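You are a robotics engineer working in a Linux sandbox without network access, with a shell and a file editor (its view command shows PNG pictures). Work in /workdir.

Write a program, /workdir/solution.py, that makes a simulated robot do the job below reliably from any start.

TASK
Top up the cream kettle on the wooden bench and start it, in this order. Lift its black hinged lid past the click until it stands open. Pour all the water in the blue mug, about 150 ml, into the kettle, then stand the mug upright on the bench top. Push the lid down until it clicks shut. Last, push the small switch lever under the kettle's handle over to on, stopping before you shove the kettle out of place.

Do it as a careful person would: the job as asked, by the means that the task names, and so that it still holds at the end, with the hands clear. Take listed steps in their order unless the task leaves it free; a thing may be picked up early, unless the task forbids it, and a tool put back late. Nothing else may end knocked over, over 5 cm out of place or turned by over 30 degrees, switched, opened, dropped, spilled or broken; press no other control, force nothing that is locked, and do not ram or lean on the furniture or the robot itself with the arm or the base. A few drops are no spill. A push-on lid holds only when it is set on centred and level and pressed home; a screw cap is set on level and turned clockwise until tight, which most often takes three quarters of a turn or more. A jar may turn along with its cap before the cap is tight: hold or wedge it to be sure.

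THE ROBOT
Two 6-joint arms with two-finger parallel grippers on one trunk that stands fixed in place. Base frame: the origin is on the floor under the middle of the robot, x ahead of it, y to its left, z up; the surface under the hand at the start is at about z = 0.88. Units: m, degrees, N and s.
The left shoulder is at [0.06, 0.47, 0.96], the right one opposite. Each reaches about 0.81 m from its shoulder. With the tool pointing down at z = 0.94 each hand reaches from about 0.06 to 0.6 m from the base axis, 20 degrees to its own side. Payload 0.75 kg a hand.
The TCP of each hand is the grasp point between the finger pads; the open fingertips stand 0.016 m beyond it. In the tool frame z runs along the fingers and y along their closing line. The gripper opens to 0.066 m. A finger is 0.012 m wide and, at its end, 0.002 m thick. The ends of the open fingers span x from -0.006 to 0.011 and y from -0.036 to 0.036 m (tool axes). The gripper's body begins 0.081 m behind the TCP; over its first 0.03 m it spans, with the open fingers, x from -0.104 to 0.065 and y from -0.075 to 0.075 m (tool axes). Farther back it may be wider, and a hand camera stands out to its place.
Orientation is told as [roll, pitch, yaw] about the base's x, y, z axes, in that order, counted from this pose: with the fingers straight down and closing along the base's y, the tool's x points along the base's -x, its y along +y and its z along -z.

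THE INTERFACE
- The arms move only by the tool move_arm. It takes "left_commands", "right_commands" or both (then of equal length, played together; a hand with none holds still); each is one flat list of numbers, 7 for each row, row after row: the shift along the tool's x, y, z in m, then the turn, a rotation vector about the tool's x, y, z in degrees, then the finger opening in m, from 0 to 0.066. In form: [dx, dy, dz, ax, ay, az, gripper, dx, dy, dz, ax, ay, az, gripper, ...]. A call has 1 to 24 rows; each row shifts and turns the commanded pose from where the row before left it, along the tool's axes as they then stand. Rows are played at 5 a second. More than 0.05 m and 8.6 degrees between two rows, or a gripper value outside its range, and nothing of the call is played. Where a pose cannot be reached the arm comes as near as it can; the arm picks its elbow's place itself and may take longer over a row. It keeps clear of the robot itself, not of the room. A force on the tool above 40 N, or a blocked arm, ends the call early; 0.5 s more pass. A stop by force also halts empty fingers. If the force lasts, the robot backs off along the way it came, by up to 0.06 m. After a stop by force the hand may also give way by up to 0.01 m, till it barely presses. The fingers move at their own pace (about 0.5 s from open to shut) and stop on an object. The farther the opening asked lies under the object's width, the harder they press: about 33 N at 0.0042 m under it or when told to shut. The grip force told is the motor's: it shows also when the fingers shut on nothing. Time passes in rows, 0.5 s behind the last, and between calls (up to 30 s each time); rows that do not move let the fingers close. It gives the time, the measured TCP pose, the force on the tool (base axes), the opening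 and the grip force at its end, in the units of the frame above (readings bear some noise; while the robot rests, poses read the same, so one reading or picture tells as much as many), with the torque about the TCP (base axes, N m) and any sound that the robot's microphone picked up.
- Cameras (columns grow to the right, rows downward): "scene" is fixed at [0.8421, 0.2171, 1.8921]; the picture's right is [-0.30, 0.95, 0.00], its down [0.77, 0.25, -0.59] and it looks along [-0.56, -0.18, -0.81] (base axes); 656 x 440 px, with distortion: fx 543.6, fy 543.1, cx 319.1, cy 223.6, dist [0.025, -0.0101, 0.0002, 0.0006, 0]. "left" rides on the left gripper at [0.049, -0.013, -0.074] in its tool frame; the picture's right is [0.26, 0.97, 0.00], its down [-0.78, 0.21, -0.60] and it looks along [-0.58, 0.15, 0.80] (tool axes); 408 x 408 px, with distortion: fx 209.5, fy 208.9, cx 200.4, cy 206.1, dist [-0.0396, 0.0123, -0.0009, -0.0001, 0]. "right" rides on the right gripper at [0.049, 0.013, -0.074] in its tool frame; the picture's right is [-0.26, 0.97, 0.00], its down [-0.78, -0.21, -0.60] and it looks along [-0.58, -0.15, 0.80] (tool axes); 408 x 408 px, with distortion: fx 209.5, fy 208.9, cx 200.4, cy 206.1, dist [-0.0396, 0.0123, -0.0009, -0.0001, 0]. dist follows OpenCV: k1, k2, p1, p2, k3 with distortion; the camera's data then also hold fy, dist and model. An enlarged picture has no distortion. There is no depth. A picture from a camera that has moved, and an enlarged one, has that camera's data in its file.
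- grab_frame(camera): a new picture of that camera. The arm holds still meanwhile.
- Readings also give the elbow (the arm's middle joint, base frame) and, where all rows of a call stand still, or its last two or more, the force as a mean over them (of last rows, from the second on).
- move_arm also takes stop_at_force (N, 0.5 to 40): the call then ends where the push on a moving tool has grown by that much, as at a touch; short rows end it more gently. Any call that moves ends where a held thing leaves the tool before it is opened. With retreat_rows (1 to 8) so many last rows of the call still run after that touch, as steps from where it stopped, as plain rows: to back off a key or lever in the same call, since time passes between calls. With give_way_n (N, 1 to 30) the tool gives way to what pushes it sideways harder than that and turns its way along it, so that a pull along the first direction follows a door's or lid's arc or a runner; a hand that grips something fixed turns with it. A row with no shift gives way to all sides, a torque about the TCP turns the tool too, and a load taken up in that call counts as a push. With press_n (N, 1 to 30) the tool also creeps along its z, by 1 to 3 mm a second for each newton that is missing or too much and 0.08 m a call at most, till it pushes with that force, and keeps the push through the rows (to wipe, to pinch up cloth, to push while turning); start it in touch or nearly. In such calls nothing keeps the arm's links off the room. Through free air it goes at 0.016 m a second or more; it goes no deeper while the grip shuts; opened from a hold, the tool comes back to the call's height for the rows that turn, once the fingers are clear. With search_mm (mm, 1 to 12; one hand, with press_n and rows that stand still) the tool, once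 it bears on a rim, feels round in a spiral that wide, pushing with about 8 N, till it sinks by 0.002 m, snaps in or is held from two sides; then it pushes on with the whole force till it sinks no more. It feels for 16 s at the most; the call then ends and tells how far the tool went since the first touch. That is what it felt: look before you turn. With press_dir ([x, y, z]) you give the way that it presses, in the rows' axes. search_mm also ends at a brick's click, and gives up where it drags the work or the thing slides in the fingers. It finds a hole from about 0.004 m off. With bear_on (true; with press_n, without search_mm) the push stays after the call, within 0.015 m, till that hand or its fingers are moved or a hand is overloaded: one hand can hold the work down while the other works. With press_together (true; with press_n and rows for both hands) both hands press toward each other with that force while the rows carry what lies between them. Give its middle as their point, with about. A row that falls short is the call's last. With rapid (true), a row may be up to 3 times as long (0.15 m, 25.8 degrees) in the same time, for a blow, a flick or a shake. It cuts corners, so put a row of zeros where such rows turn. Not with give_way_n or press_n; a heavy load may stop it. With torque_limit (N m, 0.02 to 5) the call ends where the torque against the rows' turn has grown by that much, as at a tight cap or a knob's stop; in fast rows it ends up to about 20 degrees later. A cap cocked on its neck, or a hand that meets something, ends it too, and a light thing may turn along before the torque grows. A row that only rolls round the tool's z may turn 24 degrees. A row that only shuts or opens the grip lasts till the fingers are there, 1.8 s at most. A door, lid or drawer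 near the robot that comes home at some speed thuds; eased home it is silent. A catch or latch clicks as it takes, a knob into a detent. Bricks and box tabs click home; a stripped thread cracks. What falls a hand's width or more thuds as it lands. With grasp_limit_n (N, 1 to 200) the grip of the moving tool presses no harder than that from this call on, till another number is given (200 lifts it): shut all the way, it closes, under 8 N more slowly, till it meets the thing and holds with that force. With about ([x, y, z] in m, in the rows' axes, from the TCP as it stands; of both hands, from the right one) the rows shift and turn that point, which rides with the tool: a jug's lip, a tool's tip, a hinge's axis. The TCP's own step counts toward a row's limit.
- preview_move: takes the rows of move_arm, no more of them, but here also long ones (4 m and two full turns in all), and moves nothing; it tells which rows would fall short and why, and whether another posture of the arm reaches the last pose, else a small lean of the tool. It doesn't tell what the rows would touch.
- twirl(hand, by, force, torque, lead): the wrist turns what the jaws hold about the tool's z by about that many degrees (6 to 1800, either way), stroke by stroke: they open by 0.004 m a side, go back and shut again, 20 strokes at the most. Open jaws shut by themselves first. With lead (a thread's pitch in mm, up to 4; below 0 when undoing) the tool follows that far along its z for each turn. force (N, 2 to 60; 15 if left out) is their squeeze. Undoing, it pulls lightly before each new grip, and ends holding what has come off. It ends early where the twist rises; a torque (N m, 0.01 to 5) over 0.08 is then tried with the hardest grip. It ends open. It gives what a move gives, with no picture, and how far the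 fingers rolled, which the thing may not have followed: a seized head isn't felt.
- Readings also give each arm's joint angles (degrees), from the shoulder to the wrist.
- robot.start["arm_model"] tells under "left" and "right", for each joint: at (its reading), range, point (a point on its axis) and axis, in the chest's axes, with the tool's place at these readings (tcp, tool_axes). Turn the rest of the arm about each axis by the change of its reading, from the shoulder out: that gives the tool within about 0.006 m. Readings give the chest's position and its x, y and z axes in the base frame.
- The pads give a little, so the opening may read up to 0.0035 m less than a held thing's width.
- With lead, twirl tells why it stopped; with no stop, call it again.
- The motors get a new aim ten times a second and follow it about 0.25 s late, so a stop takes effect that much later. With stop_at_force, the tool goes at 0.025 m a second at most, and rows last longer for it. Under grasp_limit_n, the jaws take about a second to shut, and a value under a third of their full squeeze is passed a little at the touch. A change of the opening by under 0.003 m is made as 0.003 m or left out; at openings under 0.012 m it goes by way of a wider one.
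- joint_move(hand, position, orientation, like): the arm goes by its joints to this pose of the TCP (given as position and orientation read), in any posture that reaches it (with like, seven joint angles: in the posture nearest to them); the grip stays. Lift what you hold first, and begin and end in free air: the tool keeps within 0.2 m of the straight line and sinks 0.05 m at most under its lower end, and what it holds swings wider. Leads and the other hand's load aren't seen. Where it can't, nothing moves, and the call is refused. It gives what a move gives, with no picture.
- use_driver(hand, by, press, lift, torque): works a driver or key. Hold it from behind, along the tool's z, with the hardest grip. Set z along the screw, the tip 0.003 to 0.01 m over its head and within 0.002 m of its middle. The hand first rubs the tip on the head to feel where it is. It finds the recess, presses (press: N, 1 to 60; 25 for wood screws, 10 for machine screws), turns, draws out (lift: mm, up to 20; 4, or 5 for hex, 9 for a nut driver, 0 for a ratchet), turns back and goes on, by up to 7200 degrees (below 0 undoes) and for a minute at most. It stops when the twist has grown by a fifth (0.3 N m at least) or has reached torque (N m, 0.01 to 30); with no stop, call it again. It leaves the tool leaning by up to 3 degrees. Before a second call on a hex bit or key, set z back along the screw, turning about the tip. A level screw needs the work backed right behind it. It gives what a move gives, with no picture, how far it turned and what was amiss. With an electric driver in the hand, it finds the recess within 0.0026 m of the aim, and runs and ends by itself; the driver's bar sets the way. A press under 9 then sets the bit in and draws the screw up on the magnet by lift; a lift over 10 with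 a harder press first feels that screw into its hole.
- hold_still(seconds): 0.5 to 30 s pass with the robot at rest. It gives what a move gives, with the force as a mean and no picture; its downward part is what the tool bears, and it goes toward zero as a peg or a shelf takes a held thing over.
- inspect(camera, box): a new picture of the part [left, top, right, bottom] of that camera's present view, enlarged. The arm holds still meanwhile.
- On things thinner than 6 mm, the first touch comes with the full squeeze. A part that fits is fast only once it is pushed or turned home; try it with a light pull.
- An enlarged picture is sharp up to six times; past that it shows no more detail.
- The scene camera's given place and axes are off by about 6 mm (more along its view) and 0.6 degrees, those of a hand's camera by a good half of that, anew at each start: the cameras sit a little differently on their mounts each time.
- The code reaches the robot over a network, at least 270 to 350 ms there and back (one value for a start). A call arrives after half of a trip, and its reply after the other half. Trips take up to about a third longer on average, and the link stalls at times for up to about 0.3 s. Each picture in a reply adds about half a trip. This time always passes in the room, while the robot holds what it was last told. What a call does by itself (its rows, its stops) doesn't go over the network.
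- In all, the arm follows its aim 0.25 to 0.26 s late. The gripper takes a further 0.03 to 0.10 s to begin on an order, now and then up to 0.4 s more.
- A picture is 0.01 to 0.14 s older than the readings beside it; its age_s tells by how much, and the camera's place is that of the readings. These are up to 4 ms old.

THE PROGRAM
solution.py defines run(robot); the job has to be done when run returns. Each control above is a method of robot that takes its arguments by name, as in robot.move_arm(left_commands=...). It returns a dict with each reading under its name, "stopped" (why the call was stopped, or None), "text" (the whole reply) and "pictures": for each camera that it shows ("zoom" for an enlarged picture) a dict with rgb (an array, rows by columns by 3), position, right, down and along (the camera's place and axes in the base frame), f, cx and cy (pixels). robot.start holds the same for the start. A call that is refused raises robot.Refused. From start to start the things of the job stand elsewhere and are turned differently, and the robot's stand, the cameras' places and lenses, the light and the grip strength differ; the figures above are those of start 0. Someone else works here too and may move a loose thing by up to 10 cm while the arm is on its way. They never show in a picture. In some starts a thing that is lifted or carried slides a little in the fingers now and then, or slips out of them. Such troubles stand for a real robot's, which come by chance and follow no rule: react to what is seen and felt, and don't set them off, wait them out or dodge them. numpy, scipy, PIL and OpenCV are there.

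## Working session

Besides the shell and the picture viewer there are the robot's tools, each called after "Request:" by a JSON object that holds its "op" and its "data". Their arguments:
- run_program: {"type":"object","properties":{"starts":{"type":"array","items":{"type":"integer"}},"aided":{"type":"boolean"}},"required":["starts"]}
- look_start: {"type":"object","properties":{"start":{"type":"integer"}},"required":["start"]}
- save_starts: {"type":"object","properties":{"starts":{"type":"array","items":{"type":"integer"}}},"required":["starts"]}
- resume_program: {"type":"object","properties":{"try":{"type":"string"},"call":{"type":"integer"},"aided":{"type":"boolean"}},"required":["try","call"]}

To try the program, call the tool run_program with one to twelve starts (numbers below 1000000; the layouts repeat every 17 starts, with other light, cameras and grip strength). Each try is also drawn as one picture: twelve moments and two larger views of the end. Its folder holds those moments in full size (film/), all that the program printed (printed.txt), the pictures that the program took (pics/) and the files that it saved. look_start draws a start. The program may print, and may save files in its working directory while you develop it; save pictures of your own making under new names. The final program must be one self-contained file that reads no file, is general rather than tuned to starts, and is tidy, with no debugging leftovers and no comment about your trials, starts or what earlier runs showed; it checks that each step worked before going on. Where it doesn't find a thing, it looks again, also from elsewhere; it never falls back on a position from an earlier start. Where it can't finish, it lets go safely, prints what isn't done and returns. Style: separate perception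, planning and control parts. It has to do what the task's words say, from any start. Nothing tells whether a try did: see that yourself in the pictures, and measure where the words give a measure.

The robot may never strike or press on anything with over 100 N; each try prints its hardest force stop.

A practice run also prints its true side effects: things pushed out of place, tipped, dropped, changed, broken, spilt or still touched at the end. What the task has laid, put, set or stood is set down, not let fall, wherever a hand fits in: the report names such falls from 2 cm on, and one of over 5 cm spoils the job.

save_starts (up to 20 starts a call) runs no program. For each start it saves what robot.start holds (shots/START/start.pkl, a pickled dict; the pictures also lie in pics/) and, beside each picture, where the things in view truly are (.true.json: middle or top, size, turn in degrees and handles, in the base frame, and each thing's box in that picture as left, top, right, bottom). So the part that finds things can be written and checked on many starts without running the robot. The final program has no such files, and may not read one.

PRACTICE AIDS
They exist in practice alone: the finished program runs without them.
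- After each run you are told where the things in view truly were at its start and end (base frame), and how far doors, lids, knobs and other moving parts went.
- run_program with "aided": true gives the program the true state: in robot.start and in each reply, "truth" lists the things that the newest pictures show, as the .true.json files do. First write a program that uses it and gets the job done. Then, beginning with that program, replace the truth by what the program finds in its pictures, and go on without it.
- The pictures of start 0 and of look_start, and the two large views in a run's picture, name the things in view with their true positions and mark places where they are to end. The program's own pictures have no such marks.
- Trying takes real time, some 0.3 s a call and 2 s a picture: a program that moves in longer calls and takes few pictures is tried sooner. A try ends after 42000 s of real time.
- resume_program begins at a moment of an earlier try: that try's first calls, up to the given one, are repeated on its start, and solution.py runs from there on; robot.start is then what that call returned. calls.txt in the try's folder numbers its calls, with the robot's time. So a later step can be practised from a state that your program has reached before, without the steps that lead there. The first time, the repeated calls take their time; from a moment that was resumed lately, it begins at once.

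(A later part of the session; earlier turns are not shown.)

Request:
{"op": "run_program", "data": {"starts": [340000,340001,340002,340003,340004,340005,340006,340007,340008], "aided": false}}

```text
start 340000: the program ran to its end; ended at 194 s after 110 calls; force stops 0; side effects: none; picture: runs/045_start340000/film.png
truly, at the start (base frame, m): kettle lid middle [0.449, -0.105, 1.095], turned to -0.0 degrees (shut 0.0, open 82.0); mug middle [0.369, -0.327, 0.927], turned -95.0 degrees; kettle middle [0.45, -0.077, 0.994], turned 90.0 degrees; merchandise bench top [0.615, -0.4, 0.88], turned -90.0 degrees; kettle switch middle [0.547, -0.053, 0.918], turned to -0.0 degrees (shut 0.0, open 14.0); heat press heat knob middle [0.4, 0.427, 0.932], turned to 0.0 degrees (shut 0.0, open 270.0); heat press power switch middle [0.406, 0.377, 0.934], turned to -12.0 degrees (shut -12.0, open 12.0); badge press ram middle [0.565, -0.35, 1.027], slid to -0.0 (shut 0.0, open 0.078); heat press lid middle [0.579, 0.65, 1.217], turned to 55.0 degrees (shut -1.0, open 55.0); badge press lever middle [0.621, -0.35, 1.255], turned to -0.0 degrees (shut 0.0, open 60.0); badge blank middle [0.35, -0.688, 0.882], turned -90.0 degrees; badge blank middle [0.44, -0.688, 0.882], turned -90.0 degrees; badge blank middle [0.53, -0.688, 0.882], turned -90.0 degrees
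truly, at the end (base frame, m): kettle lid middle [0.444, -0.109, 1.095], turned to -0.0 degrees (shut 0.0, open 82.0); mug middle [0.368, -0.329, 0.927], turned -94.0 degrees; kettle middle [0.445, -0.081, 0.994], turned 90.0 degrees; merchandise bench top [0.615, -0.4, 0.88], turned -90.0 degrees; kettle switch middle [0.54, -0.057, 0.909], turned to 14.0 degrees (shut 0.0, open 14.0); badge press ram middle [0.565, -0.35, 1.027], slid to -0.0 (shut 0.0, open 0.078); badge press lever middle [0.621, -0.35, 1.255], turned to -0.0 degrees (shut 0.0, open 60.0); kettle base middle [0.45, -0.112, 0.891], turned 90.0 degrees; heat press power switch middle [0.406, 0.377, 0.934], turned to -12.0 degrees (shut -12.0, open 12.0)
truly, parts that move: kettle lid turns from 0 (shut) to 82 (open) degrees: -0 at the start, -0 to 82 on the way, -0 at the end; kettle switch turns from 0 (shut) to 14 (open) degrees: -0 at the start, -0 to 14 on the way, 14 at the end; heat press heat knob turns from 0 (shut) to 270 (open) degrees: 0 at the start, 0 to 0 on the way, 0 at the end; heat press power switch turns from -12 (shut) to 12 (open) degrees: -12 at the start, -12 to -12 on the way, -12 at the end; badge press ram slides from 0 (shut) to 78 (open) mm: -0 at the start, -0 to -0 on the way, -0 at the end; heat press lid turns from -1 (shut) to 55 (open) degrees: 55 at the start, 55 to 55 on the way, 55 at the end; badge press lever turns from 0 (shut) to 60 (open) degrees: -0 at the start, -0 to -0 on the way, -0 at the end
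All steps are done.

start 340001: the program ran to its end; ended at 193 s after 117 calls; force stops 0; side effects: none; picture: runs/045_start340001/film.png
truly, at the start (base frame, m): kettle lid middle [0.399, -0.095, 1.095], turned to -0.0 degrees (shut 0.0, open 82.0); mug middle [0.366, -0.346, 0.927], turned -22.0 degrees; kettle middle [0.4, -0.067, 0.994], turned 90.0 degrees; merchandise bench top [0.565, -0.4, 0.88], turned -90.0 degrees; kettle switch middle [0.497, -0.043, 0.918], turned to -0.0 degrees (shut 0.0, open 14.0); heat press heat knob middle [0.35, 0.427, 0.932], turned to 0.0 degrees (shut 0.0, open 270.0); heat press power switch middle [0.356, 0.377, 0.934], turned to -12.0 degrees (shut -12.0, open 12.0); badge press ram middle [0.515, -0.35, 1.027], slid to -0.0 (shut 0.0, open 0.078); heat press lid middle [0.529, 0.65, 1.217], turned to 55.0 degrees (shut -1.0, open 55.0); badge press lever middle [0.571, -0.35, 1.255], turned to -0.0 degrees (shut 0.0, open 60.0); badge blank middle [0.3, -0.678, 0.882], turned -90.0 degrees; badge blank middle [0.39, -0.678, 0.882], turned -90.0 degrees; badge blank middle [0.48, -0.678, 0.882], turned -90.0 degrees
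truly, at the end (base frame, m): kettle lid middle [0.396, -0.091, 1.095], turned to -0.0 degrees (shut 0.0, open 82.0); mug middle [0.365, -0.341, 0.927], turned -11.0 degrees; kettle middle [0.398, -0.063, 0.994], turned 87.0 degrees; merchandise bench top [0.565, -0.4, 0.88], turned -90.0 degrees; kettle switch middle [0.495, -0.044, 0.909], turned to 14.0 degrees (shut 0.0, open 14.0); badge press ram middle [0.515, -0.35, 1.027], slid to -0.0 (shut 0.0, open 0.078); badge press lever middle [0.571, -0.35, 1.255], turned to -0.0 degrees (shut 0.0, open 60.0); kettle base middle [0.4, -0.098, 0.891], turned 90.0 degrees; heat press power switch middle [0.356, 0.377, 0.934], turned to -12.0 degrees (shut -12.0, open 12.0)
truly, parts that move: kettle lid turns from 0 (shut) to 82 (open) degrees: -0 at the start, -0 to 82 on the way, -0 at the end; kettle switch turns from 0 (shut) to 14 (open) degrees: -0 at the start, -0 to 14 on the way, 14 at the end; heat press heat knob turns from 0 (shut) to 270 (open) degrees: 0 at the start, 0 to 0 on the way, 0 at the end; heat press power switch turns from -12 (shut) to 12 (open) degrees: -12 at the start, -12 to -12 on the way, -12 at the end; badge press ram slides from 0 (shut) to 78 (open) mm: -0 at the start, -0 to -0 on the way, -0 at the end; heat press lid turns from -1 (shut) to 55 (open) degrees: 55 at the start, 55 to 55 on the way, 55 at the end; badge press lever turns from 0 (shut) to 60 (open) degrees: -0 at the start, -0 to -0 on the way, -0 at the end
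All steps are done.

start 340002: the program ran to its end; ended at 189 s after 111 calls; force stops 0; side effects: none; picture: runs/045_start340002/film.png
truly, at the start (base frame, m): kettle lid middle [0.449, -0.046, 1.095], turned to -0.0 degrees (shut 0.0, open 82.0); mug middle [0.468, -0.273, 0.927], turned -104.0 degrees; kettle middle [0.45, -0.018, 0.994], turned 90.0 degrees; merchandise bench top [0.615, -0.45, 0.88], turned -90.0 degrees; kettle switch middle [0.547, 0.006, 0.918], turned to -0.0 degrees (shut 0.0, open 14.0); heat press heat knob middle [0.4, 0.377, 0.932], turned to 0.0 degrees (shut 0.0, open 270.0); badge press ram middle [0.565, -0.4, 1.027], slid to -0.0 (shut 0.0, open 0.078); heat press lid middle [0.579, 0.6, 1.217], turned to 55.0 degrees (shut -1.0, open 55.0); badge blank middle [0.35, -0.629, 0.882], turned -90.0 degrees; badge press lever middle [0.621, -0.4, 1.255], turned to -0.0 degrees (shut 0.0, open 60.0); badge blank middle [0.44, -0.629, 0.882], turned -90.0 degrees; badge blank middle [0.53, -0.629, 0.882], turned -90.0 degrees
truly, at the end (base frame, m): kettle lid middle [0.449, -0.046, 1.095], turned to -0.0 degrees (shut 0.0, open 82.0); mug middle [0.465, -0.279, 0.927], turned -104.0 degrees; kettle middle [0.451, -0.018, 0.994], turned 88.0 degrees; merchandise bench top [0.615, -0.45, 0.88], turned -90.0 degrees; kettle switch middle [0.547, 0.002, 0.909], turned to 14.0 degrees (shut 0.0, open 14.0); heat press power switch middle [0.406, 0.327, 0.934], turned to -12.0 degrees (shut -12.0, open 12.0); kettle base middle [0.45, -0.049, 0.891], turned 90.0 degrees; badge press ram middle [0.565, -0.4, 1.027], slid to -0.0 (shut 0.0, open 0.078); badge press lever middle [0.621, -0.4, 1.255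], turned to -0.0 degrees (shut 0.0, open 60.0)
truly, parts that move: kettle lid turns from 0 (shut) to 82 (open) degrees: -0 at the start, -0 to 82 on the way, -0 at the end; kettle switch turns from 0 (shut) to 14 (open) degrees: -0 at the start, -0 to 14 on the way, 14 at the end; heat press heat knob turns from 0 (shut) to 270 (open) degrees: 0 at the start, 0 to 0 on the way, 0 at the end; badge press ram slides from 0 (shut) to 78 (open) mm: -0 at the start, -0 to -0 on the way, -0 at the end; heat press lid turns from -1 (shut) to 55 (open) degrees: 55 at the start, 55 to 55 on the way, 55 at the end; badge press lever turns from 0 (shut) to 60 (open) degrees: -0 at the start, -0 to -0 on the way, -0 at the end; heat press power switch turns from -12 (shut) to 12 (open) degrees: -12 at the start, -12 to -12 on the way, -12 at the end
All steps are done.

start 340003: the program ran to its end; ended at 197 s after 114 calls; force stops 0; side effects: none; picture: runs/045_start340003/film.png
truly, at the start (base frame, m): kettle lid middle [0.449, -0.056, 1.095], turned to -0.0 degrees (shut 0.0, open 82.0); mug middle [0.298, -0.232, 0.927], turned -158.0 degrees; kettle middle [0.45, -0.028, 0.994], turned 90.0 degrees; merchandise bench top [0.615, -0.4, 0.88], turned -90.0 degrees; kettle switch middle [0.547, -0.004, 0.918], turned to -0.0 degrees (shut 0.0, open 14.0); heat press heat knob middle [0.4, 0.427, 0.932], turned to 0.0 degrees (shut 0.0, open 270.0); heat press power switch middle [0.406, 0.377, 0.934], turned to -12.0 degrees (shut -12.0, open 12.0); badge press ram middle [0.565, -0.35, 1.027], slid to -0.0 (shut 0.0, open 0.078); badge blank middle [0.35, -0.639, 0.882], turned -90.0 degrees; heat press lid middle [0.579, 0.65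, 1.217], turned to 55.0 degrees (shut -1.0, open 55.0); badge blank middle [0.44, -0.639, 0.882], turned -90.0 degrees; badge press lever middle [0.621, -0.35, 1.255], turned to -0.0 degrees (shut 0.0, open 60.0); badge blank middle [0.53, -0.639, 0.882], turned -90.0 degrees
truly, at the end (base frame, m): kettle lid middle [0.448, -0.056, 1.095], turned to -0.0 degrees (shut 0.0, open 82.0); mug middle [0.296, -0.234, 0.927], turned -158.0 degrees; kettle middle [0.45, -0.028, 0.994], turned 87.0 degrees; merchandise bench top [0.615, -0.4, 0.88], turned -90.0 degrees; kettle switch middle [0.546, -0.009, 0.909], turned to 14.0 degrees (shut 0.0, open 14.0); badge press ram middle [0.565, -0.35, 1.027], slid to -0.0 (shut 0.0, open 0.078); kettle base middle [0.45, -0.059, 0.891], turned 90.0 degrees; badge press lever middle [0.621, -0.35, 1.255], turned to -0.0 degrees (shut 0.0, open 60.0); heat press power switch middle [0.406, 0.377, 0.934], turned to -12.0 degrees (shut -12.0, open 12.0); heat press heat knob middle [0.4, 0.427, 0.932], turned to 0.0 degrees (shut 0.0, open 270.0)
truly, parts that move: kettle lid turns from 0 (shut) to 82 (open) degrees: -0 at the start, -0 to 82 on the way, -0 at the end; kettle switch turns from 0 (shut) to 14 (open) degrees: -0 at the start, -0 to 14 on the way, 14 at the end; heat press heat knob turns from 0 (shut) to 270 (open) degrees: 0 at the start, 0 to 0 on the way, 0 at the end; heat press power switch turns from -12 (shut) to 12 (open) degrees: -12 at the start, -12 to -12 on the way, -12 at the end; badge press ram slides from 0 (shut) to 78 (open) mm: -0 at the start, -0 to -0 on the way, -0 at the end; heat press lid turns from -1 (shut) to 55 (open) degrees: 55 at the start, 55 to 55 on the way, 55 at the end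; badge press lever turns from 0 (shut) to 60 (open) degrees: -0 at the start, -0 to -0 on the way, -0 at the end
All steps are done.

start 340004: the program ran to its end; ended at 192 s after 111 calls; force stops 0; side effects: none; picture: runs/045_start340004/film.png
truly, at the start (base frame, m): kettle lid middle [0.449, -0.073, 1.095], turned to -0.0 degrees (shut 0.0, open 82.0); mug middle [0.383, -0.299, 0.927], turned 86.0 degrees; kettle middle [0.45, -0.045, 0.994], turned 90.0 degrees; merchandise bench top [0.615, -0.35, 0.88], turned -90.0 degrees; kettle switch middle [0.547, -0.021, 0.918], turned to -0.0 degrees (shut 0.0, open 14.0); heat press heat knob middle [0.4, 0.477, 0.932], turned to 0.0 degrees (shut 0.0, open 270.0); heat press power switch middle [0.406, 0.427, 0.934], turned to -12.0 degrees (shut -12.0, open 12.0); badge blank middle [0.35, -0.656, 0.882], turned -90.0 degrees; badge press ram middle [0.565, -0.3, 1.027], slid to -0.0 (shut 0.0, open 0.078); badge blank middle [0.44, -0.656, 0.882], turned -90.0 degrees; heat press lid middle [0.579, 0.7, 1.217], turned to 55.0 degrees (shut -1.0, open 55.0); badge press lever middle [0.621, -0.3, 1.255], turned to -0.0 degrees (shut 0.0, open 60.0); badge blank middle [0.53, -0.656, 0.882], turned -90.0 degrees
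truly, at the end (base frame, m): kettle lid middle [0.449, -0.073, 1.095], turned to -0.0 degrees (shut 0.0, open 82.0); mug middle [0.38, -0.301, 0.927], turned 83.0 degrees; kettle middle [0.45, -0.045, 0.994], turned 88.0 degrees; merchandise bench top [0.615, -0.35, 0.88], turned -90.0 degrees; kettle switch middle [0.547, -0.024, 0.909], turned to 14.0 degrees (shut 0.0, open 14.0); badge press ram middle [0.565, -0.3, 1.027], slid to -0.0 (shut 0.0, open 0.078); badge press lever middle [0.621, -0.3, 1.255], turned to -0.0 degrees (shut 0.0, open 60.0); kettle base middle [0.45, -0.076, 0.891], turned 90.0 degrees
truly, parts that move: kettle lid turns from 0 (shut) to 82 (open) degrees: -0 at the start, -0 to 82 on the way, -0 at the end; kettle switch turns from 0 (shut) to 14 (open) degrees: -0 at the start, -0 to 14 on the way, 14 at the end; heat press heat knob turns from 0 (shut) to 270 (open) degrees: 0 at the start, 0 to 0 on the way, 0 at the end; heat press power switch turns from -12 (shut) to 12 (open) degrees: -12 at the start, -12 to -12 on the way, -12 at the end; badge press ram slides from 0 (shut) to 78 (open) mm: -0 at the start, -0 to -0 on the way, -0 at the end; heat press lid turns from -1 (shut) to 55 (open) degrees: 55 at the start, 55 to 55 on the way, 55 at the end; badge press lever turns from 0 (shut) to 60 (open) degrees: -0 at the start, -0 to -0 on the way, -0 at the end
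All steps are done.

start 340005: the program ran to its end; ended at 187 s after 113 calls; force stops 0; side effects: none; picture: runs/045_start340005/film.png
truly, at the start (base frame, m): kettle lid middle [0.399, -0.095, 1.095], turned to -0.0 degrees (shut 0.0, open 82.0); mug middle [0.463, -0.272, 0.927], turned 11.0 degrees; kettle middle [0.4, -0.067, 0.994], turned 90.0 degrees; merchandise bench top [0.565, -0.5, 0.88], turned -90.0 degrees; kettle switch middle [0.497, -0.043, 0.918], turned to -0.0 degrees (shut 0.0, open 14.0); heat press lid middle [0.529, 0.55, 1.217], turned to 55.0 degrees (shut -1.0, open 55.0); badge press ram middle [0.515, -0.45, 1.027], slid to -0.0 (shut 0.0, open 0.078); heat press heat knob middle [0.35, 0.327, 0.932], turned to 0.0 degrees (shut 0.0, open 270.0); badge press lever middle [0.571, -0.45, 1.255], turned to -0.0 degrees (shut 0.0, open 60.0); heat press power switch middle [0.356, 0.277, 0.934], turned to -12.0 degrees (shut -12.0, open 12.0); badge blank middle [0.3, -0.678, 0.882], turned -90.0 degrees; badge blank middle [0.39, -0.678, 0.882], turned -90.0 degrees; badge blank middle [0.48, -0.678, 0.882], turned -90.0 degrees
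truly, at the end (base frame, m): kettle lid middle [0.395, -0.093, 1.095], turned to -0.0 degrees (shut 0.0, open 82.0); mug middle [0.463, -0.268, 0.927], turned 13.0 degrees; kettle middle [0.397, -0.065, 0.994], turned 86.0 degrees; merchandise bench top [0.565, -0.5, 0.88], turned -90.0 degrees; kettle switch middle [0.494, -0.048, 0.909], turned to 14.0 degrees (shut 0.0, open 14.0); heat press power switch middle [0.356, 0.277, 0.934], turned to -12.0 degrees (shut -12.0, open 12.0); kettle base middle [0.4, -0.098, 0.891], turned 90.0 degrees; badge press ram middle [0.515, -0.45, 1.027], slid to -0.0 (shut 0.0, open 0.078); badge press lever middle [0.571, -0.45, 1.255], turned to -0.0 degrees (shut 0.0, open 60.0)
truly, parts that move: kettle lid turns from 0 (shut) to 82 (open) degrees: -0 at the start, -0 to 82 on the way, -0 at the end; kettle switch turns from 0 (shut) to 14 (open) degrees: -0 at the start, -0 to 14 on the way, 14 at the end; heat press lid turns from -1 (shut) to 55 (open) degrees: 55 at the start, 55 to 55 on the way, 55 at the end; badge press ram slides from 0 (shut) to 78 (open) mm: -0 at the start, -0 to -0 on the way, -0 at the end; heat press heat knob turns from 0 (shut) to 270 (open) degrees: 0 at the start, 0 to 0 on the way, 0 at the end; badge press lever turns from 0 (shut) to 60 (open) degrees: -0 at the start, -0 to -0 on the way, -0 at the end; heat press power switch turns from -12 (shut) to 12 (open) degrees: -12 at the start, -12 to -12 on the way, -12 at the end
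All steps are done.

start 340006: the program ran to its end; ended at 190 s after 110 calls; force stops 0; side effects: none; picture: runs/045_start340006/film.png
truly, at the start (base frame, m): kettle lid middle [0.399, -0.079, 1.095], turned to -0.0 degrees (shut 0.0, open 82.0); mug middle [0.438, -0.25, 0.927], turned -15.0 degrees; kettle middle [0.4, -0.051, 0.994], turned 90.0 degrees; merchandise bench top [0.565, -0.45, 0.88], turned -90.0 degrees; kettle switch middle [0.497, -0.027, 0.918], turned to -0.0 degrees (shut 0.0, open 14.0); heat press heat knob middle [0.35, 0.377, 0.932], turned to 0.0 degrees (shut 0.0, open 270.0); badge press ram middle [0.515, -0.4, 1.027], slid to -0.0 (shut 0.0, open 0.078); heat press lid middle [0.529, 0.6, 1.217], turned to 55.0 degrees (shut -1.0, open 55.0); heat press power switch middle [0.356, 0.327, 0.934], turned to -12.0 degrees (shut -12.0, open 12.0); badge press lever middle [0.571, -0.4, 1.255], turned to -0.0 degrees (shut 0.0, open 60.0); badge blank middle [0.3, -0.662, 0.882], turned -90.0 degrees; badge blank middle [0.39, -0.662, 0.882], turned -90.0 degrees; badge blank middle [0.48, -0.662, 0.882], turned -90.0 degrees
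truly, at the end (base frame, m): kettle lid middle [0.396, -0.078, 1.095], turned to -0.0 degrees (shut 0.0, open 82.0); mug middle [0.436, -0.248, 0.927], turned -11.0 degrees; kettle middle [0.399, -0.05, 0.994], turned 86.0 degrees; merchandise bench top [0.565, -0.45, 0.88], turned -90.0 degrees; kettle switch middle [0.495, -0.032, 0.909], turned to 14.0 degrees (shut 0.0, open 14.0); heat press power switch middle [0.356, 0.327, 0.934], turned to -12.0 degrees (shut -12.0, open 12.0); badge press ram middle [0.515, -0.4, 1.027], slid to -0.0 (shut 0.0, open 0.078); kettle base middle [0.4, -0.082, 0.891], turned 90.0 degrees; badge press lever middle [0.571, -0.4, 1.255], turned to -0.0 degrees (shut 0.0, open 60.0); heat press heat knob middle [0.35, 0.377, 0.932], turned to 0.0 degrees (shut 0.0, open 270.0)
truly, parts that move: kettle lid turns from 0 (shut) to 82 (open) degrees: -0 at the start, -0 to 81.9 on the way, -0 at the end; kettle switch turns from 0 (shut) to 14 (open) degrees: -0 at the start, -0 to 14 on the way, 14 at the end; heat press heat knob turns from 0 (shut) to 270 (open) degrees: 0 at the start, 0 to 0 on the way, 0 at the end; badge press ram slides from 0 (shut) to 78 (open) mm: -0 at the start, -0 to -0 on the way, -0 at the end; heat press lid turns from -1 (shut) to 55 (open) degrees: 55 at the start, 55 to 55 on the way, 55 at the end; heat press power switch turns from -12 (shut) to 12 (open) degrees: -12 at the start, -12 to -12 on the way, -12 at the end; badge press lever turns from 0 (shut) to 60 (open) degrees: -0 at the start, -0 to -0 on the way, -0 at the end
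All steps are done.

start 340007: the program ran to its end; ended at 200 s after 110 calls; force stops 0; side effects: none; picture: runs/045_start340007/film.png
truly, at the start (base frame, m): kettle lid middle [0.449, -0.071, 1.095], turned to -0.0 degrees (shut 0.0, open 82.0); mug middle [0.329, -0.343, 0.927], turned 73.0 degrees; kettle middle [0.45, -0.043, 0.994], turned 90.0 degrees; merchandise bench top [0.615, -0.35, 0.88], turned -90.0 degrees; kettle switch middle [0.547, -0.019, 0.918], turned to -0.0 degrees (shut 0.0, open 14.0); heat press heat knob middle [0.4, 0.477, 0.932], turned to 0.0 degrees (shut 0.0, open 270.0); heat press power switch middle [0.406, 0.427, 0.934], turned to -12.0 degrees (shut -12.0, open 12.0); badge blank middle [0.35, -0.654, 0.882], turned -90.0 degrees; badge press ram middle [0.565, -0.3, 1.027], slid to -0.0 (shut 0.0, open 0.078); badge blank middle [0.44, -0.654, 0.882], turned -90.0 degrees; heat press lid middle [0.579, 0.7, 1.217], turned to 55.0 degrees (shut -1.0, open 55.0); badge press lever middle [0.621, -0.3, 1.255], turned to -0.0 degrees (shut 0.0, open 60.0); badge blank middle [0.53, -0.654, 0.882], turned -90.0 degrees
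truly, at the end (base frame, m): kettle lid middle [0.445, -0.072, 1.095], turned to -0.0 degrees (shut 0.0, open 82.0); mug middle [0.331, -0.343, 0.927], turned 67.0 degrees; kettle middle [0.447, -0.044, 0.994], turned 87.0 degrees; merchandise bench top [0.615, -0.35, 0.88], turned -90.0 degrees; kettle switch middle [0.544, -0.026, 0.909], turned to 14.0 degrees (shut 0.0, open 14.0); badge press ram middle [0.565, -0.3, 1.027], slid to -0.0 (shut 0.0, open 0.078); badge press lever middle [0.621, -0.3, 1.255], turned to -0.0 degrees (shut 0.0, open 60.0); kettle base middle [0.45, -0.074, 0.891], turned 90.0 degrees; heat press power switch middle [0.406, 0.427, 0.934], turned to -12.0 degrees (shut -12.0, open 12.0)
truly, parts that move: kettle lid turns from 0 (shut) to 82 (open) degrees: -0 at the start, -0 to 82 on the way, -0 at the end; kettle switch turns from 0 (shut) to 14 (open) degrees: -0 at the start, -0 to 14 on the way, 14 at the end; heat press heat knob turns from 0 (shut) to 270 (open) degrees: 0 at the start, 0 to 0 on the way, 0 at the end; heat press power switch turns from -12 (shut) to 12 (open) degrees: -12 at the start, -12 to -12 on the way, -12 at the end; badge press ram slides from 0 (shut) to 78 (open) mm: -0 at the start, -0 to -0 on the way, -0 at the end; heat press lid turns from -1 (shut) to 55 (open) degrees: 55 at the start, 55 to 55 on the way, 55 at the end; badge press lever turns from 0 (shut) to 60 (open) degrees: -0 at the start, -0 to -0 on the way, -0 at the end
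All steps are done.

start 340008: the program ran to its end; ended at 189 s after 110 calls; force stops 0; side effects: none; picture: runs/045_start340008/film.png
truly, at the start (base frame, m): kettle lid middle [0.391, 0.003, 1.095], turned to -0.0 degrees (shut 0.0, open 82.0); mug middle [0.411, -0.237, 0.927], turned 80.0 degrees; kettle middle [0.392, 0.031, 0.994], turned 90.0 degrees; merchandise bench top [0.615, -0.45, 0.88], turned -90.0 degrees; kettle switch middle [0.489, 0.055, 0.918], turned to -0.0 degrees (shut 0.0, open 14.0); heat press heat knob middle [0.4, 0.377, 0.932], turned to 0.0 degrees (shut 0.0, open 270.0); heat press power switch middle [0.406, 0.327, 0.934], turned to -12.0 degrees (shut -12.0, open 12.0); badge blank middle [0.292, -0.58, 0.882], turned -90.0 degrees; badge press ram middle [0.565, -0.4, 1.027], slid to -0.0 (shut 0.0, open 0.078); badge blank middle [0.382, -0.58, 0.882], turned -90.0 degrees; heat press lid middle [0.579, 0.6, 1.217], turned to 55.0 degrees (shut -1.0, open 55.0); badge press lever middle [0.621, -0.4, 1.255], turned to -0.0 degrees (shut 0.0, open 60.0); badge blank middle [0.472, -0.58, 0.882], turned -90.0 degrees
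truly, at the end (base frame, m): kettle lid middle [0.391, 0.003, 1.095], turned to -0.0 degrees (shut 0.0, open 82.0); mug middle [0.411, -0.237, 0.927], turned 80.0 degrees; kettle middle [0.393, 0.031, 0.994], turned 88.0 degrees; merchandise bench top [0.615, -0.45, 0.88], turned -90.0 degrees; kettle switch middle [0.49, 0.051, 0.909], turned to 14.0 degrees (shut 0.0, open 14.0); heat press power switch middle [0.406, 0.327, 0.934], turned to -12.0 degrees (shut -12.0, open 12.0); kettle base middle [0.392, 0.0, 0.891], turned 90.0 degrees
truly, parts that move: kettle lid turns from 0 (shut) to 82 (open) degrees: -0 at the start, -0 to 82 on the way, -0 at the end; kettle switch turns from 0 (shut) to 14 (open) degrees: -0 at the start, -0 to 14 on the way, 14 at the end; heat press heat knob turns from 0 (shut) to 270 (open) degrees: 0 at the start, 0 to 0 on the way, 0 at the end; heat press power switch turns from -12 (shut) to 12 (open) degrees: -12 at the start, -12 to -12 on the way, -12 at the end; badge press ram slides from 0 (shut) to 78 (open) mm: -0 at the start, -0 to -0 on the way, -0 at the end; heat press lid turns from -1 (shut) to 55 (open) degrees: 55 at the start, 55 to 55 on the way, 55 at the end; badge press lever turns from 0 (shut) to 60 (open) degrees: -0 at the start, -0 to -0 on the way, -0 at the end
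All steps are done.
```

Request:
{"op": "run_program", "data": {"starts": [340009,340010,340011,340012,340013,340014,340015,340016], "aided": false}}

```text
start 340009: the program ran to its end; ended at 203 s after 114 calls; force stops 0; side effects: none; picture: runs/046_start340009/film.png
truly, at the start (base frame, m): kettle lid middle [0.403, 0.003, 1.095], turned to -0.0 degrees (shut 0.0, open 82.0); mug middle [0.51, -0.246, 0.927], turned -68.0 degrees; kettle middle [0.404, 0.031, 0.994], turned 90.0 degrees; merchandise bench top [0.615, -0.45, 0.88], turned -90.0 degrees; kettle switch middle [0.501, 0.055, 0.918], turned to -0.0 degrees (shut 0.0, open 14.0); heat press heat knob middle [0.4, 0.377, 0.932], turned to 0.0 degrees (shut 0.0, open 270.0); heat press power switch middle [0.406, 0.327, 0.934], turned to -12.0 degrees (shut -12.0, open 12.0); badge blank middle [0.304, -0.58, 0.882], turned -90.0 degrees; badge press ram middle [0.565, -0.4, 1.027], slid to -0.0 (shut 0.0, open 0.078); badge blank middle [0.394, -0.58, 0.882], turned -90.0 degrees; heat press lid middle [0.579, 0.6, 1.217], turned to 55.0 degrees (shut -1.0, open 55.0); badge press lever middle [0.621, -0.4, 1.255], turned to -0.0 degrees (shut 0.0, open 60.0); badge blank middle [0.484, -0.58, 0.882], turned -90.0 degrees
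truly, at the end (base frame, m): kettle lid middle [0.402, 0.003, 1.095], turned to -0.0 degrees (shut 0.0, open 82.0); mug middle [0.507, -0.243, 0.927], turned -69.0 degrees; kettle middle [0.404, 0.031, 0.994], turned 87.0 degrees; merchandise bench top [0.615, -0.45, 0.88], turned -90.0 degrees; kettle switch middle [0.501, 0.049, 0.909], turned to 14.0 degrees (shut 0.0, open 14.0); heat press power switch middle [0.406, 0.327, 0.934], turned to -12.0 degrees (shut -12.0, open 12.0); kettle base middle [0.404, 0.0, 0.891], turned 90.0 degrees
truly, parts that move: kettle lid turns from 0 (shut) to 82 (open) degrees: -0 at the start, -0 to 82 on the way, -0 at the end; kettle switch turns from 0 (shut) to 14 (open) degrees: -0 at the start, -0 to 14 on the way, 14 at the end; heat press heat knob turns from 0 (shut) to 270 (open) degrees: 0 at the start, 0 to 0 on the way, 0 at the end; heat press power switch turns from -12 (shut) to 12 (open) degrees: -12 at the start, -12 to -12 on the way, -12 at the end; badge press ram slides from 0 (shut) to 78 (open) mm: -0 at the start, -0 to -0 on the way, -0 at the end; heat press lid turns from -1 (shut) to 55 (open) degrees: 55 at the start, 55 to 55 on the way, 55 at the end; badge press lever turns from 0 (shut) to 60 (open) degrees: -0 at the start, -0 to -0 on the way, -0 at the end
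All steps are done.

start 340010: the program ran to its end; ended at 202 s after 113 calls; force stops 0; side effects: none; picture: runs/046_start340010/film.png
truly, at the start (base frame, m): kettle lid middle [0.449, -0.019, 1.095], turned to -0.0 degrees (shut 0.0, open 82.0); mug middle [0.378, -0.323, 0.927], turned 154.0 degrees; kettle middle [0.45, 0.009, 0.994], turned 90.0 degrees; merchandise bench top [0.615, -0.4, 0.88], turned -90.0 degrees; kettle switch middle [0.547, 0.033, 0.918], turned to -0.0 degrees (shut 0.0, open 14.0); heat press heat knob middle [0.4, 0.427, 0.932], turned to 0.0 degrees (shut 0.0, open 270.0); heat press power switch middle [0.406, 0.377, 0.934], turned to -12.0 degrees (shut -12.0, open 12.0); badge blank middle [0.35, -0.602, 0.882], turned -90.0 degrees; badge press ram middle [0.565, -0.35, 1.027], slid to -0.0 (shut 0.0, open 0.078); heat press lid middle [0.579, 0.65, 1.217], turned to 55.0 degrees (shut -1.0, open 55.0); badge blank middle [0.44, -0.602, 0.882], turned -90.0 degrees; badge press lever middle [0.621, -0.35, 1.255], turned to -0.0 degrees (shut 0.0, open 60.0); badge blank middle [0.53, -0.602, 0.882], turned -90.0 degrees
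truly, at the end (base frame, m): kettle lid middle [0.447, -0.018, 1.095], turned to -0.0 degrees (shut 0.0, open 82.0); mug middle [0.378, -0.322, 0.927], turned 154.0 degrees; kettle middle [0.45, 0.01, 0.994], turned 84.0 degrees; merchandise bench top [0.615, -0.4, 0.88], turned -90.0 degrees; kettle switch middle [0.547, 0.024, 0.909], turned to 14.0 degrees (shut 0.0, open 14.0); heat press power switch middle [0.406, 0.377, 0.934], turned to -12.0 degrees (shut -12.0, open 12.0); badge press ram middle [0.565, -0.35, 1.027], slid to -0.0 (shut 0.0, open 0.078); kettle base middle [0.45, -0.022, 0.891], turned 90.0 degrees; badge press lever middle [0.621, -0.35, 1.255], turned to -0.0 degrees (shut 0.0, open 60.0); heat press heat knob middle [0.4, 0.427, 0.932], turned to 0.0 degrees (shut 0.0, open 270.0)
truly, parts that move: kettle lid turns from 0 (shut) to 82 (open) degrees: -0 at the start, -0 to 82 on the way, -0 at the end; kettle switch turns from 0 (shut) to 14 (open) degrees: -0 at the start, -0 to 14 on the way, 14 at the end; heat press heat knob turns from 0 (shut) to 270 (open) degrees: 0 at the start, 0 to 0 on the way, 0 at the end; heat press power switch turns from -12 (shut) to 12 (open) degrees: -12 at the start, -12 to -12 on the way, -12 at the end; badge press ram slides from 0 (shut) to 78 (open) mm: -0 at the start, -0 to -0 on the way, -0 at the end; heat press lid turns from -1 (shut) to 55 (open) degrees: 55 at the start, 55 to 55 on the way, 55 at the end; badge press lever turns from 0 (shut) to 60 (open) degrees: -0 at the start, -0 to -0 on the way, -0 at the end
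All steps are done.

start 340011: the program ran to its end; ended at 202 s after 109 calls; force stops 0; side effects: none; picture: runs/046_start340011/film.png
truly, at the start (base frame, m): kettle lid middle [0.504, -0.047, 1.095], turned to -0.0 degrees (shut 0.0, open 82.0); mug middle [0.362, -0.275, 0.927], turned -89.0 degrees; kettle middle [0.505, -0.019, 0.994], turned 90.0 degrees; merchandise bench top [0.565, -0.5, 0.88], turned -90.0 degrees; kettle switch middle [0.602, 0.005, 0.918], turned to -0.0 degrees (shut 0.0, open 14.0); heat press lid middle [0.529, 0.55, 1.217], turned to 55.0 degrees (shut -1.0, open 55.0); badge press ram middle [0.515, -0.45, 1.027], slid to -0.0 (shut 0.0, open 0.078); heat press heat knob middle [0.35, 0.327, 0.932], turned to 0.0 degrees (shut 0.0, open 270.0); badge press lever middle [0.571, -0.45, 1.255], turned to -0.0 degrees (shut 0.0, open 60.0); heat press power switch middle [0.356, 0.277, 0.934], turned to -12.0 degrees (shut -12.0, open 12.0); badge blank middle [0.405, -0.63, 0.882], turned -90.0 degrees; badge blank middle [0.495, -0.63, 0.882], turned -90.0 degrees; badge blank middle [0.585, -0.63, 0.882], turned -90.0 degrees
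truly, at the end (base frame, m): kettle lid middle [0.499, -0.047, 1.095], turned to -0.0 degrees (shut 0.0, open 82.0); mug middle [0.362, -0.278, 0.927], turned -93.0 degrees; kettle middle [0.502, -0.019, 0.994], turned 86.0 degrees; merchandise bench top [0.565, -0.5, 0.88], turned -90.0 degrees; kettle switch middle [0.599, -0.003, 0.909], turned to 14.0 degrees (shut 0.0, open 14.0); heat press power switch middle [0.356, 0.277, 0.934], turned to -12.0 degrees (shut -12.0, open 12.0); heat press heat knob middle [0.35, 0.327, 0.932], turned to 0.0 degrees (shut 0.0, open 270.0); badge press lever middle [0.571, -0.45, 1.255], turned to -0.0 degrees (shut 0.0, open 60.0); badge press ram middle [0.515, -0.45, 1.027], slid to -0.0 (shut 0.0, open 0.078); kettle base middle [0.504, -0.05, 0.891], turned 90.0 degrees
truly, parts that move: kettle lid turns from 0 (shut) to 82 (open) degrees: -0 at the start, -0 to 82 on the way, -0 at the end; kettle switch turns from 0 (shut) to 14 (open) degrees: -0 at the start, -0 to 14 on the way, 14 at the end; heat press lid turns from -1 (shut) to 55 (open) degrees: 55 at the start, 55 to 55 on the way, 55 at the end; badge press ram slides from 0 (shut) to 78 (open) mm: -0 at the start, -0 to -0 on the way, -0 at the end; heat press heat knob turns from 0 (shut) to 270 (open) degrees: 0 at the start, 0 to 0 on the way, 0 at the end; badge press lever turns from 0 (shut) to 60 (open) degrees: -0 at the start, -0 to -0 on the way, -0 at the end; heat press power switch turns from -12 (shut) to 12 (open) degrees: -12 at the start, -12 to -12 on the way, -12 at the end
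All steps are done.

start 340012: the program ran to its end; ended at 205 s after 109 calls; force stops 0; side effects: none; picture: runs/046_start340012/film.png
truly, at the start (base frame, m): kettle lid middle [0.499, -0.001, 1.095], turned to -0.0 degrees (shut 0.0, open 82.0); mug middle [0.401, -0.192, 0.927], turned -127.0 degrees; kettle middle [0.5, 0.026, 0.994], turned 90.0 degrees; merchandise bench top [0.665, -0.5, 0.88], turned -90.0 degrees; kettle switch middle [0.597, 0.05, 0.918], turned to -0.0 degrees (shut 0.0, open 14.0); badge blank middle [0.4, -0.585, 0.882], turned -90.0 degrees; badge press ram middle [0.615, -0.45, 1.027], slid to -0.0 (shut 0.0, open 0.078); heat press lid middle [0.629, 0.55, 1.217], turned to 55.0 degrees (shut -1.0, open 55.0); badge blank middle [0.49, -0.585, 0.882], turned -90.0 degrees; badge press lever middle [0.671, -0.45, 1.255], turned to -0.0 degrees (shut 0.0, open 60.0); badge blank middle [0.58, -0.585, 0.882], turned -90.0 degrees
truly, at the end (base frame, m): kettle lid middle [0.494, -0.001, 1.095], turned to -0.0 degrees (shut 0.0, open 82.0); mug middle [0.4, -0.193, 0.927], turned -133.0 degrees; kettle middle [0.495, 0.027, 0.994], turned 89.0 degrees; merchandise bench top [0.665, -0.5, 0.88], turned -90.0 degrees; kettle switch middle [0.591, 0.048, 0.909], turned to 14.0 degrees (shut 0.0, open 14.0); heat press power switch middle [0.456, 0.277, 0.934], turned to -12.0 degrees (shut -12.0, open 12.0); heat press heat knob middle [0.45, 0.327, 0.932], turned to 0.0 degrees (shut 0.0, open 270.0); kettle base middle [0.5, -0.005, 0.891], turned 90.0 degrees
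truly, parts that move: kettle lid turns from 0 (shut) to 82 (open) degrees: -0 at the start, -0 to 82 on the way, -0 at the end; kettle switch turns from 0 (shut) to 14 (open) degrees: -0 at the start, -0 to 14 on the way, 14 at the end; badge press ram slides from 0 (shut) to 78 (open) mm: -0 at the start, -0 to -0 on the way, -0 at the end; heat press lid turns from -1 (shut) to 55 (open) degrees: 55 at the start, 55 to 55 on the way, 55 at the end; badge press lever turns from 0 (shut) to 60 (open) degrees: -0 at the start, -0 to -0 on the way, -0 at the end; heat press power switch turns from -12 (shut) to 12 (open) degrees: -12 at the start, -12 to -12 on the way, -12 at the end; heat press heat knob turns from 0 (shut) to 270 (open) degrees: 0 at the start, 0 to 0 on the way, 0 at the end
All steps are done.

start 340013: the program ran to its end; ended at 192 s after 110 calls; force stops 0; side effects: none; picture: runs/046_start340013/film.png
truly, at the start (base frame, m): kettle lid middle [0.449, 0.024, 1.095], turned to -0.0 degrees (shut 0.0, open 82.0); mug middle [0.38, -0.275, 0.927], turned 29.0 degrees; kettle middle [0.45, 0.052, 0.994], turned 90.0 degrees; merchandise bench top [0.615, -0.25, 0.88], turned -90.0 degrees; kettle switch middle [0.547, 0.076, 0.918], turned to -0.0 degrees (shut 0.0, open 14.0); heat press power switch middle [0.406, 0.527, 0.934], turned to -12.0 degrees (shut -12.0, open 12.0); heat press heat knob middle [0.4, 0.577, 0.932], turned to 0.0 degrees (shut 0.0, open 270.0); badge blank middle [0.35, -0.559, 0.882], turned -90.0 degrees; badge blank middle [0.44, -0.559, 0.882], turned -90.0 degrees; badge blank middle [0.53, -0.559, 0.882], turned -90.0 degrees; badge press ram middle [0.565, -0.2, 1.027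], slid to -0.0 (shut 0.0, open 0.078); heat press lid middle [0.579, 0.8, 1.217], turned to 55.0 degrees (shut -1.0, open 55.0); badge press lever middle [0.621, -0.2, 1.255], turned to -0.0 degrees (shut 0.0, open 60.0)
truly, at the end (base frame, m): kettle lid middle [0.448, 0.023, 1.095], turned to -0.0 degrees (shut 0.0, open 82.0); mug middle [0.38, -0.28, 0.927], turned 23.0 degrees; kettle middle [0.45, 0.051, 0.994], turned 87.0 degrees; merchandise bench top [0.615, -0.25, 0.88], turned -90.0 degrees; kettle switch middle [0.547, 0.069, 0.909], turned to 14.0 degrees (shut 0.0, open 14.0); badge press ram middle [0.565, -0.2, 1.027], slid to -0.0 (shut 0.0, open 0.078); badge press lever middle [0.621, -0.2, 1.255], turned to -0.0 degrees (shut 0.0, open 60.0); kettle base middle [0.45, 0.021, 0.891], turned 90.0 degrees
truly, parts that move: kettle lid turns from 0 (shut) to 82 (open) degrees: -0 at the start, -0 to 82 on the way, -0 at the end; kettle switch turns from 0 (shut) to 14 (open) degrees: -0 at the start, -0 to 14 on the way, 14 at the end; heat press power switch turns from -12 (shut) to 12 (open) degrees: -12 at the start, -12 to -12 on the way, -12 at the end; heat press heat knob turns from 0 (shut) to 270 (open) degrees: 0 at the start, 0 to 0 on the way, 0 at the end; badge press ram slides from 0 (shut) to 78 (open) mm: -0 at the start, -0 to -0 on the way, -0 at the end; heat press lid turns from -1 (shut) to 55 (open) degrees: 55 at the start, 55 to 55 on the way, 55 at the end; badge press lever turns from 0 (shut) to 60 (open) degrees: -0 at the start, -0 to -0 on the way, -0 at the end
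All steps are done.

start 340014: the program ran to its end; ended at 197 s after 116 calls; force stops 2, the hardest at 40 N; side effects: none; picture: runs/046_start340014/film.png
truly, at the start (base frame, m): kettle lid middle [0.501, 0.003, 1.095], turned to -0.0 degrees (shut 0.0, open 82.0); mug middle [0.579, -0.194, 0.927], turned -95.0 degrees; kettle middle [0.502, 0.031, 0.994], turned 90.0 degrees; merchandise bench top [0.615, -0.45, 0.88], turned -90.0 degrees; kettle switch middle [0.599, 0.055, 0.918], turned to -0.0 degrees (shut 0.0, open 14.0); heat press heat knob middle [0.4, 0.377, 0.932], turned to 0.0 degrees (shut 0.0, open 270.0); heat press power switch middle [0.406, 0.327, 0.934], turned to -12.0 degrees (shut -12.0, open 12.0); badge press ram middle [0.565, -0.4, 1.027], slid to -0.0 (shut 0.0, open 0.078); heat press lid middle [0.579, 0.6, 1.217], turned to 55.0 degrees (shut -1.0, open 55.0); badge blank middle [0.402, -0.58, 0.882], turned -90.0 degrees; badge press lever middle [0.621, -0.4, 1.255], turned to -0.0 degrees (shut 0.0, open 60.0); badge blank middle [0.492, -0.58, 0.882], turned -90.0 degrees; badge blank middle [0.582, -0.58, 0.882], turned -90.0 degrees
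truly, at the end (base frame, m): kettle lid middle [0.502, 0.003, 1.095], turned to -0.0 degrees (shut 0.0, open 82.0); mug middle [0.578, -0.199, 0.927], turned -93.0 degrees; kettle middle [0.504, 0.031, 0.994], turned 87.0 degrees; kettle switch middle [0.601, 0.049, 0.909], turned to 14.0 degrees (shut 0.0, open 14.0); heat press power switch middle [0.406, 0.327, 0.934], turned to -12.0 degrees (shut -12.0, open 12.0); heat press heat knob middle [0.4, 0.377, 0.932], turned to 0.0 degrees (shut 0.0, open 270.0); kettle base middle [0.502, 0.0, 0.891], turned 90.0 degrees; badge press lever middle [0.621, -0.4, 1.255], turned to -0.0 degrees (shut 0.0, open 60.0); badge press ram middle [0.565, -0.4, 1.027], slid to -0.0 (shut 0.0, open 0.078)
truly, parts that move: kettle lid turns from 0 (shut) to 82 (open) degrees: -0 at the start, -0 to 82 on the way, -0 at the end; kettle switch turns from 0 (shut) to 14 (open) degrees: -0 at the start, -0 to 14 on the way, 14 at the end; heat press heat knob turns from 0 (shut) to 270 (open) degrees: 0 at the start, 0 to 0 on the way, 0 at the end; heat press power switch turns from -12 (shut) to 12 (open) degrees: -12 at the start, -12 to -12 on the way, -12 at the end; badge press ram slides from 0 (shut) to 78 (open) mm: -0 at the start, -0 to -0 on the way, -0 at the end; heat press lid turns from -1 (shut) to 55 (open) degrees: 55 at the start, 55 to 55 on the way, 55 at the end; badge press lever turns from 0 (shut) to 60 (open) degrees: -0 at the start, -0 to -0 on the way, -0 at the end
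All steps are done.

start 340015: the program ran to its end; ended at 194 s after 109 calls; force stops 0; side effects: none; picture: runs/046_start340015/film.png
truly, at the start (base frame, m): kettle lid middle [0.449, -0.095, 1.095], turned to -0.0 degrees (shut 0.0, open 82.0); mug middle [0.365, -0.27, 0.927], turned 100.0 degrees; kettle middle [0.45, -0.067, 0.994], turned 90.0 degrees; merchandise bench top [0.615, -0.4, 0.88], turned -90.0 degrees; kettle switch middle [0.547, -0.043, 0.918], turned to -0.0 degrees (shut 0.0, open 14.0); heat press heat knob middle [0.4, 0.427, 0.932], turned to 0.0 degrees (shut 0.0, open 270.0); heat press power switch middle [0.406, 0.377, 0.934], turned to -12.0 degrees (shut -12.0, open 12.0); badge press ram middle [0.565, -0.35, 1.027], slid to -0.0 (shut 0.0, open 0.078); heat press lid middle [0.579, 0.65, 1.217], turned to 55.0 degrees (shut -1.0, open 55.0); badge blank middle [0.35, -0.678, 0.882], turned -90.0 degrees; badge press lever middle [0.621, -0.35, 1.255], turned to -0.0 degrees (shut 0.0, open 60.0); badge blank middle [0.44, -0.678, 0.882], turned -90.0 degrees; badge blank middle [0.53, -0.678, 0.882], turned -90.0 degrees
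truly, at the end (base frame, m): kettle lid middle [0.446, -0.099, 1.095], turned to -0.0 degrees (shut 0.0, open 82.0); mug middle [0.368, -0.274, 0.927], turned 92.0 degrees; kettle middle [0.448, -0.071, 0.994], turned 89.0 degrees; merchandise bench top [0.615, -0.4, 0.88], turned -90.0 degrees; kettle switch middle [0.544, -0.049, 0.909], turned to 14.0 degrees (shut 0.0, open 14.0); badge press ram middle [0.565, -0.35, 1.027], slid to -0.0 (shut 0.0, open 0.078); badge press lever middle [0.621, -0.35, 1.255], turned to -0.0 degrees (shut 0.0, open 60.0); kettle base middle [0.451, -0.099, 0.891], turned 90.0 degrees; heat press power switch middle [0.406, 0.377, 0.934], turned to -12.0 degrees (shut -12.0, open 12.0)
truly, parts that move: kettle lid turns from 0 (shut) to 82 (open) degrees: -0 at the start, -0 to 82 on the way, -0 at the end; kettle switch turns from 0 (shut) to 14 (open) degrees: -0 at the start, -0 to 14 on the way, 14 at the end; heat press heat knob turns from 0 (shut) to 270 (open) degrees: 0 at the start, 0 to 0 on the way, 0 at the end; heat press power switch turns from -12 (shut) to 12 (open) degrees: -12 at the start, -12 to -12 on the way, -12 at the end; badge press ram slides from 0 (shut) to 78 (open) mm: -0 at the start, -0 to -0 on the way, -0 at the end; heat press lid turns from -1 (shut) to 55 (open) degrees: 55 at the start, 55 to 55 on the way, 55 at the end; badge press lever turns from 0 (shut) to 60 (open) degrees: -0 at the start, -0 to -0 on the way, -0 at the end
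All steps are done.

start 340016: the program ran to its end; ended at 208 s after 111 calls; force stops 0; side effects: none; picture: runs/046_start340016/film.png
truly, at the start (base frame, m): kettle lid middle [0.449, -0.028, 1.095], turned to -0.0 degrees (shut 0.0, open 82.0); mug middle [0.546, -0.239, 0.927], turned 83.0 degrees; kettle middle [0.45, 0.0, 0.994], turned 90.0 degrees; merchandise bench top [0.615, -0.45, 0.88], turned -90.0 degrees; kettle switch middle [0.547, 0.024, 0.918], turned to -0.0 degrees (shut 0.0, open 14.0); heat press heat knob middle [0.4, 0.377, 0.932], turned to 0.0 degrees (shut 0.0, open 270.0); badge press ram middle [0.565, -0.4, 1.027], slid to -0.0 (shut 0.0, open 0.078); heat press lid middle [0.579, 0.6, 1.217], turned to 55.0 degrees (shut -1.0, open 55.0); badge blank middle [0.35, -0.611, 0.882], turned -90.0 degrees; badge blank middle [0.44, -0.611, 0.882], turned -90.0 degrees; badge press lever middle [0.621, -0.4, 1.255], turned to -0.0 degrees (shut 0.0, open 60.0); badge blank middle [0.53, -0.611, 0.882], turned -90.0 degrees
truly, at the end (base frame, m): kettle lid middle [0.449, -0.028, 1.095], turned to -0.0 degrees (shut 0.0, open 82.0); mug middle [0.544, -0.236, 0.927], turned 86.0 degrees; kettle middle [0.451, 0.0, 0.994], turned 87.0 degrees; merchandise bench top [0.615, -0.45, 0.88], turned -90.0 degrees; kettle switch middle [0.547, 0.018, 0.909], turned to 14.0 degrees (shut 0.0, open 14.0); heat press power switch middle [0.406, 0.327, 0.934], turned to -12.0 degrees (shut -12.0, open 12.0); kettle base middle [0.45, -0.031, 0.891], turned 90.0 degrees; badge press ram middle [0.565, -0.4, 1.027], slid to -0.0 (shut 0.0, open 0.078); badge press lever middle [0.621, -0.4, 1.255], turned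 to -0.0 degrees (shut 0.0, open 60.0)
truly, parts that move: kettle lid turns from 0 (shut) to 82 (open) degrees: -0 at the start, -0 to 82 on the way, -0 at the end; kettle switch turns from 0 (shut) to 14 (open) degrees: -0 at the start, -0 to 14 on the way, 14 at the end; heat press heat knob turns from 0 (shut) to 270 (open) degrees: 0 at the start, 0 to 0 on the way, 0 at the end; badge press ram slides from 0 (shut) to 78 (open) mm: -0 at the start, -0 to -0 on the way, -0 at the end; heat press lid turns from -1 (shut) to 55 (open) degrees: 55 at the start, 55 to 55 on the way, 55 at the end; badge press lever turns from 0 (shut) to 60 (open) degrees: -0 at the start, -0 to -0 on the way, -0 at the end; heat press power switch turns from -12 (shut) to 12 (open) degrees: -12 at the start, -12 to -12 on the way, -12 at the end
All steps are done.
```

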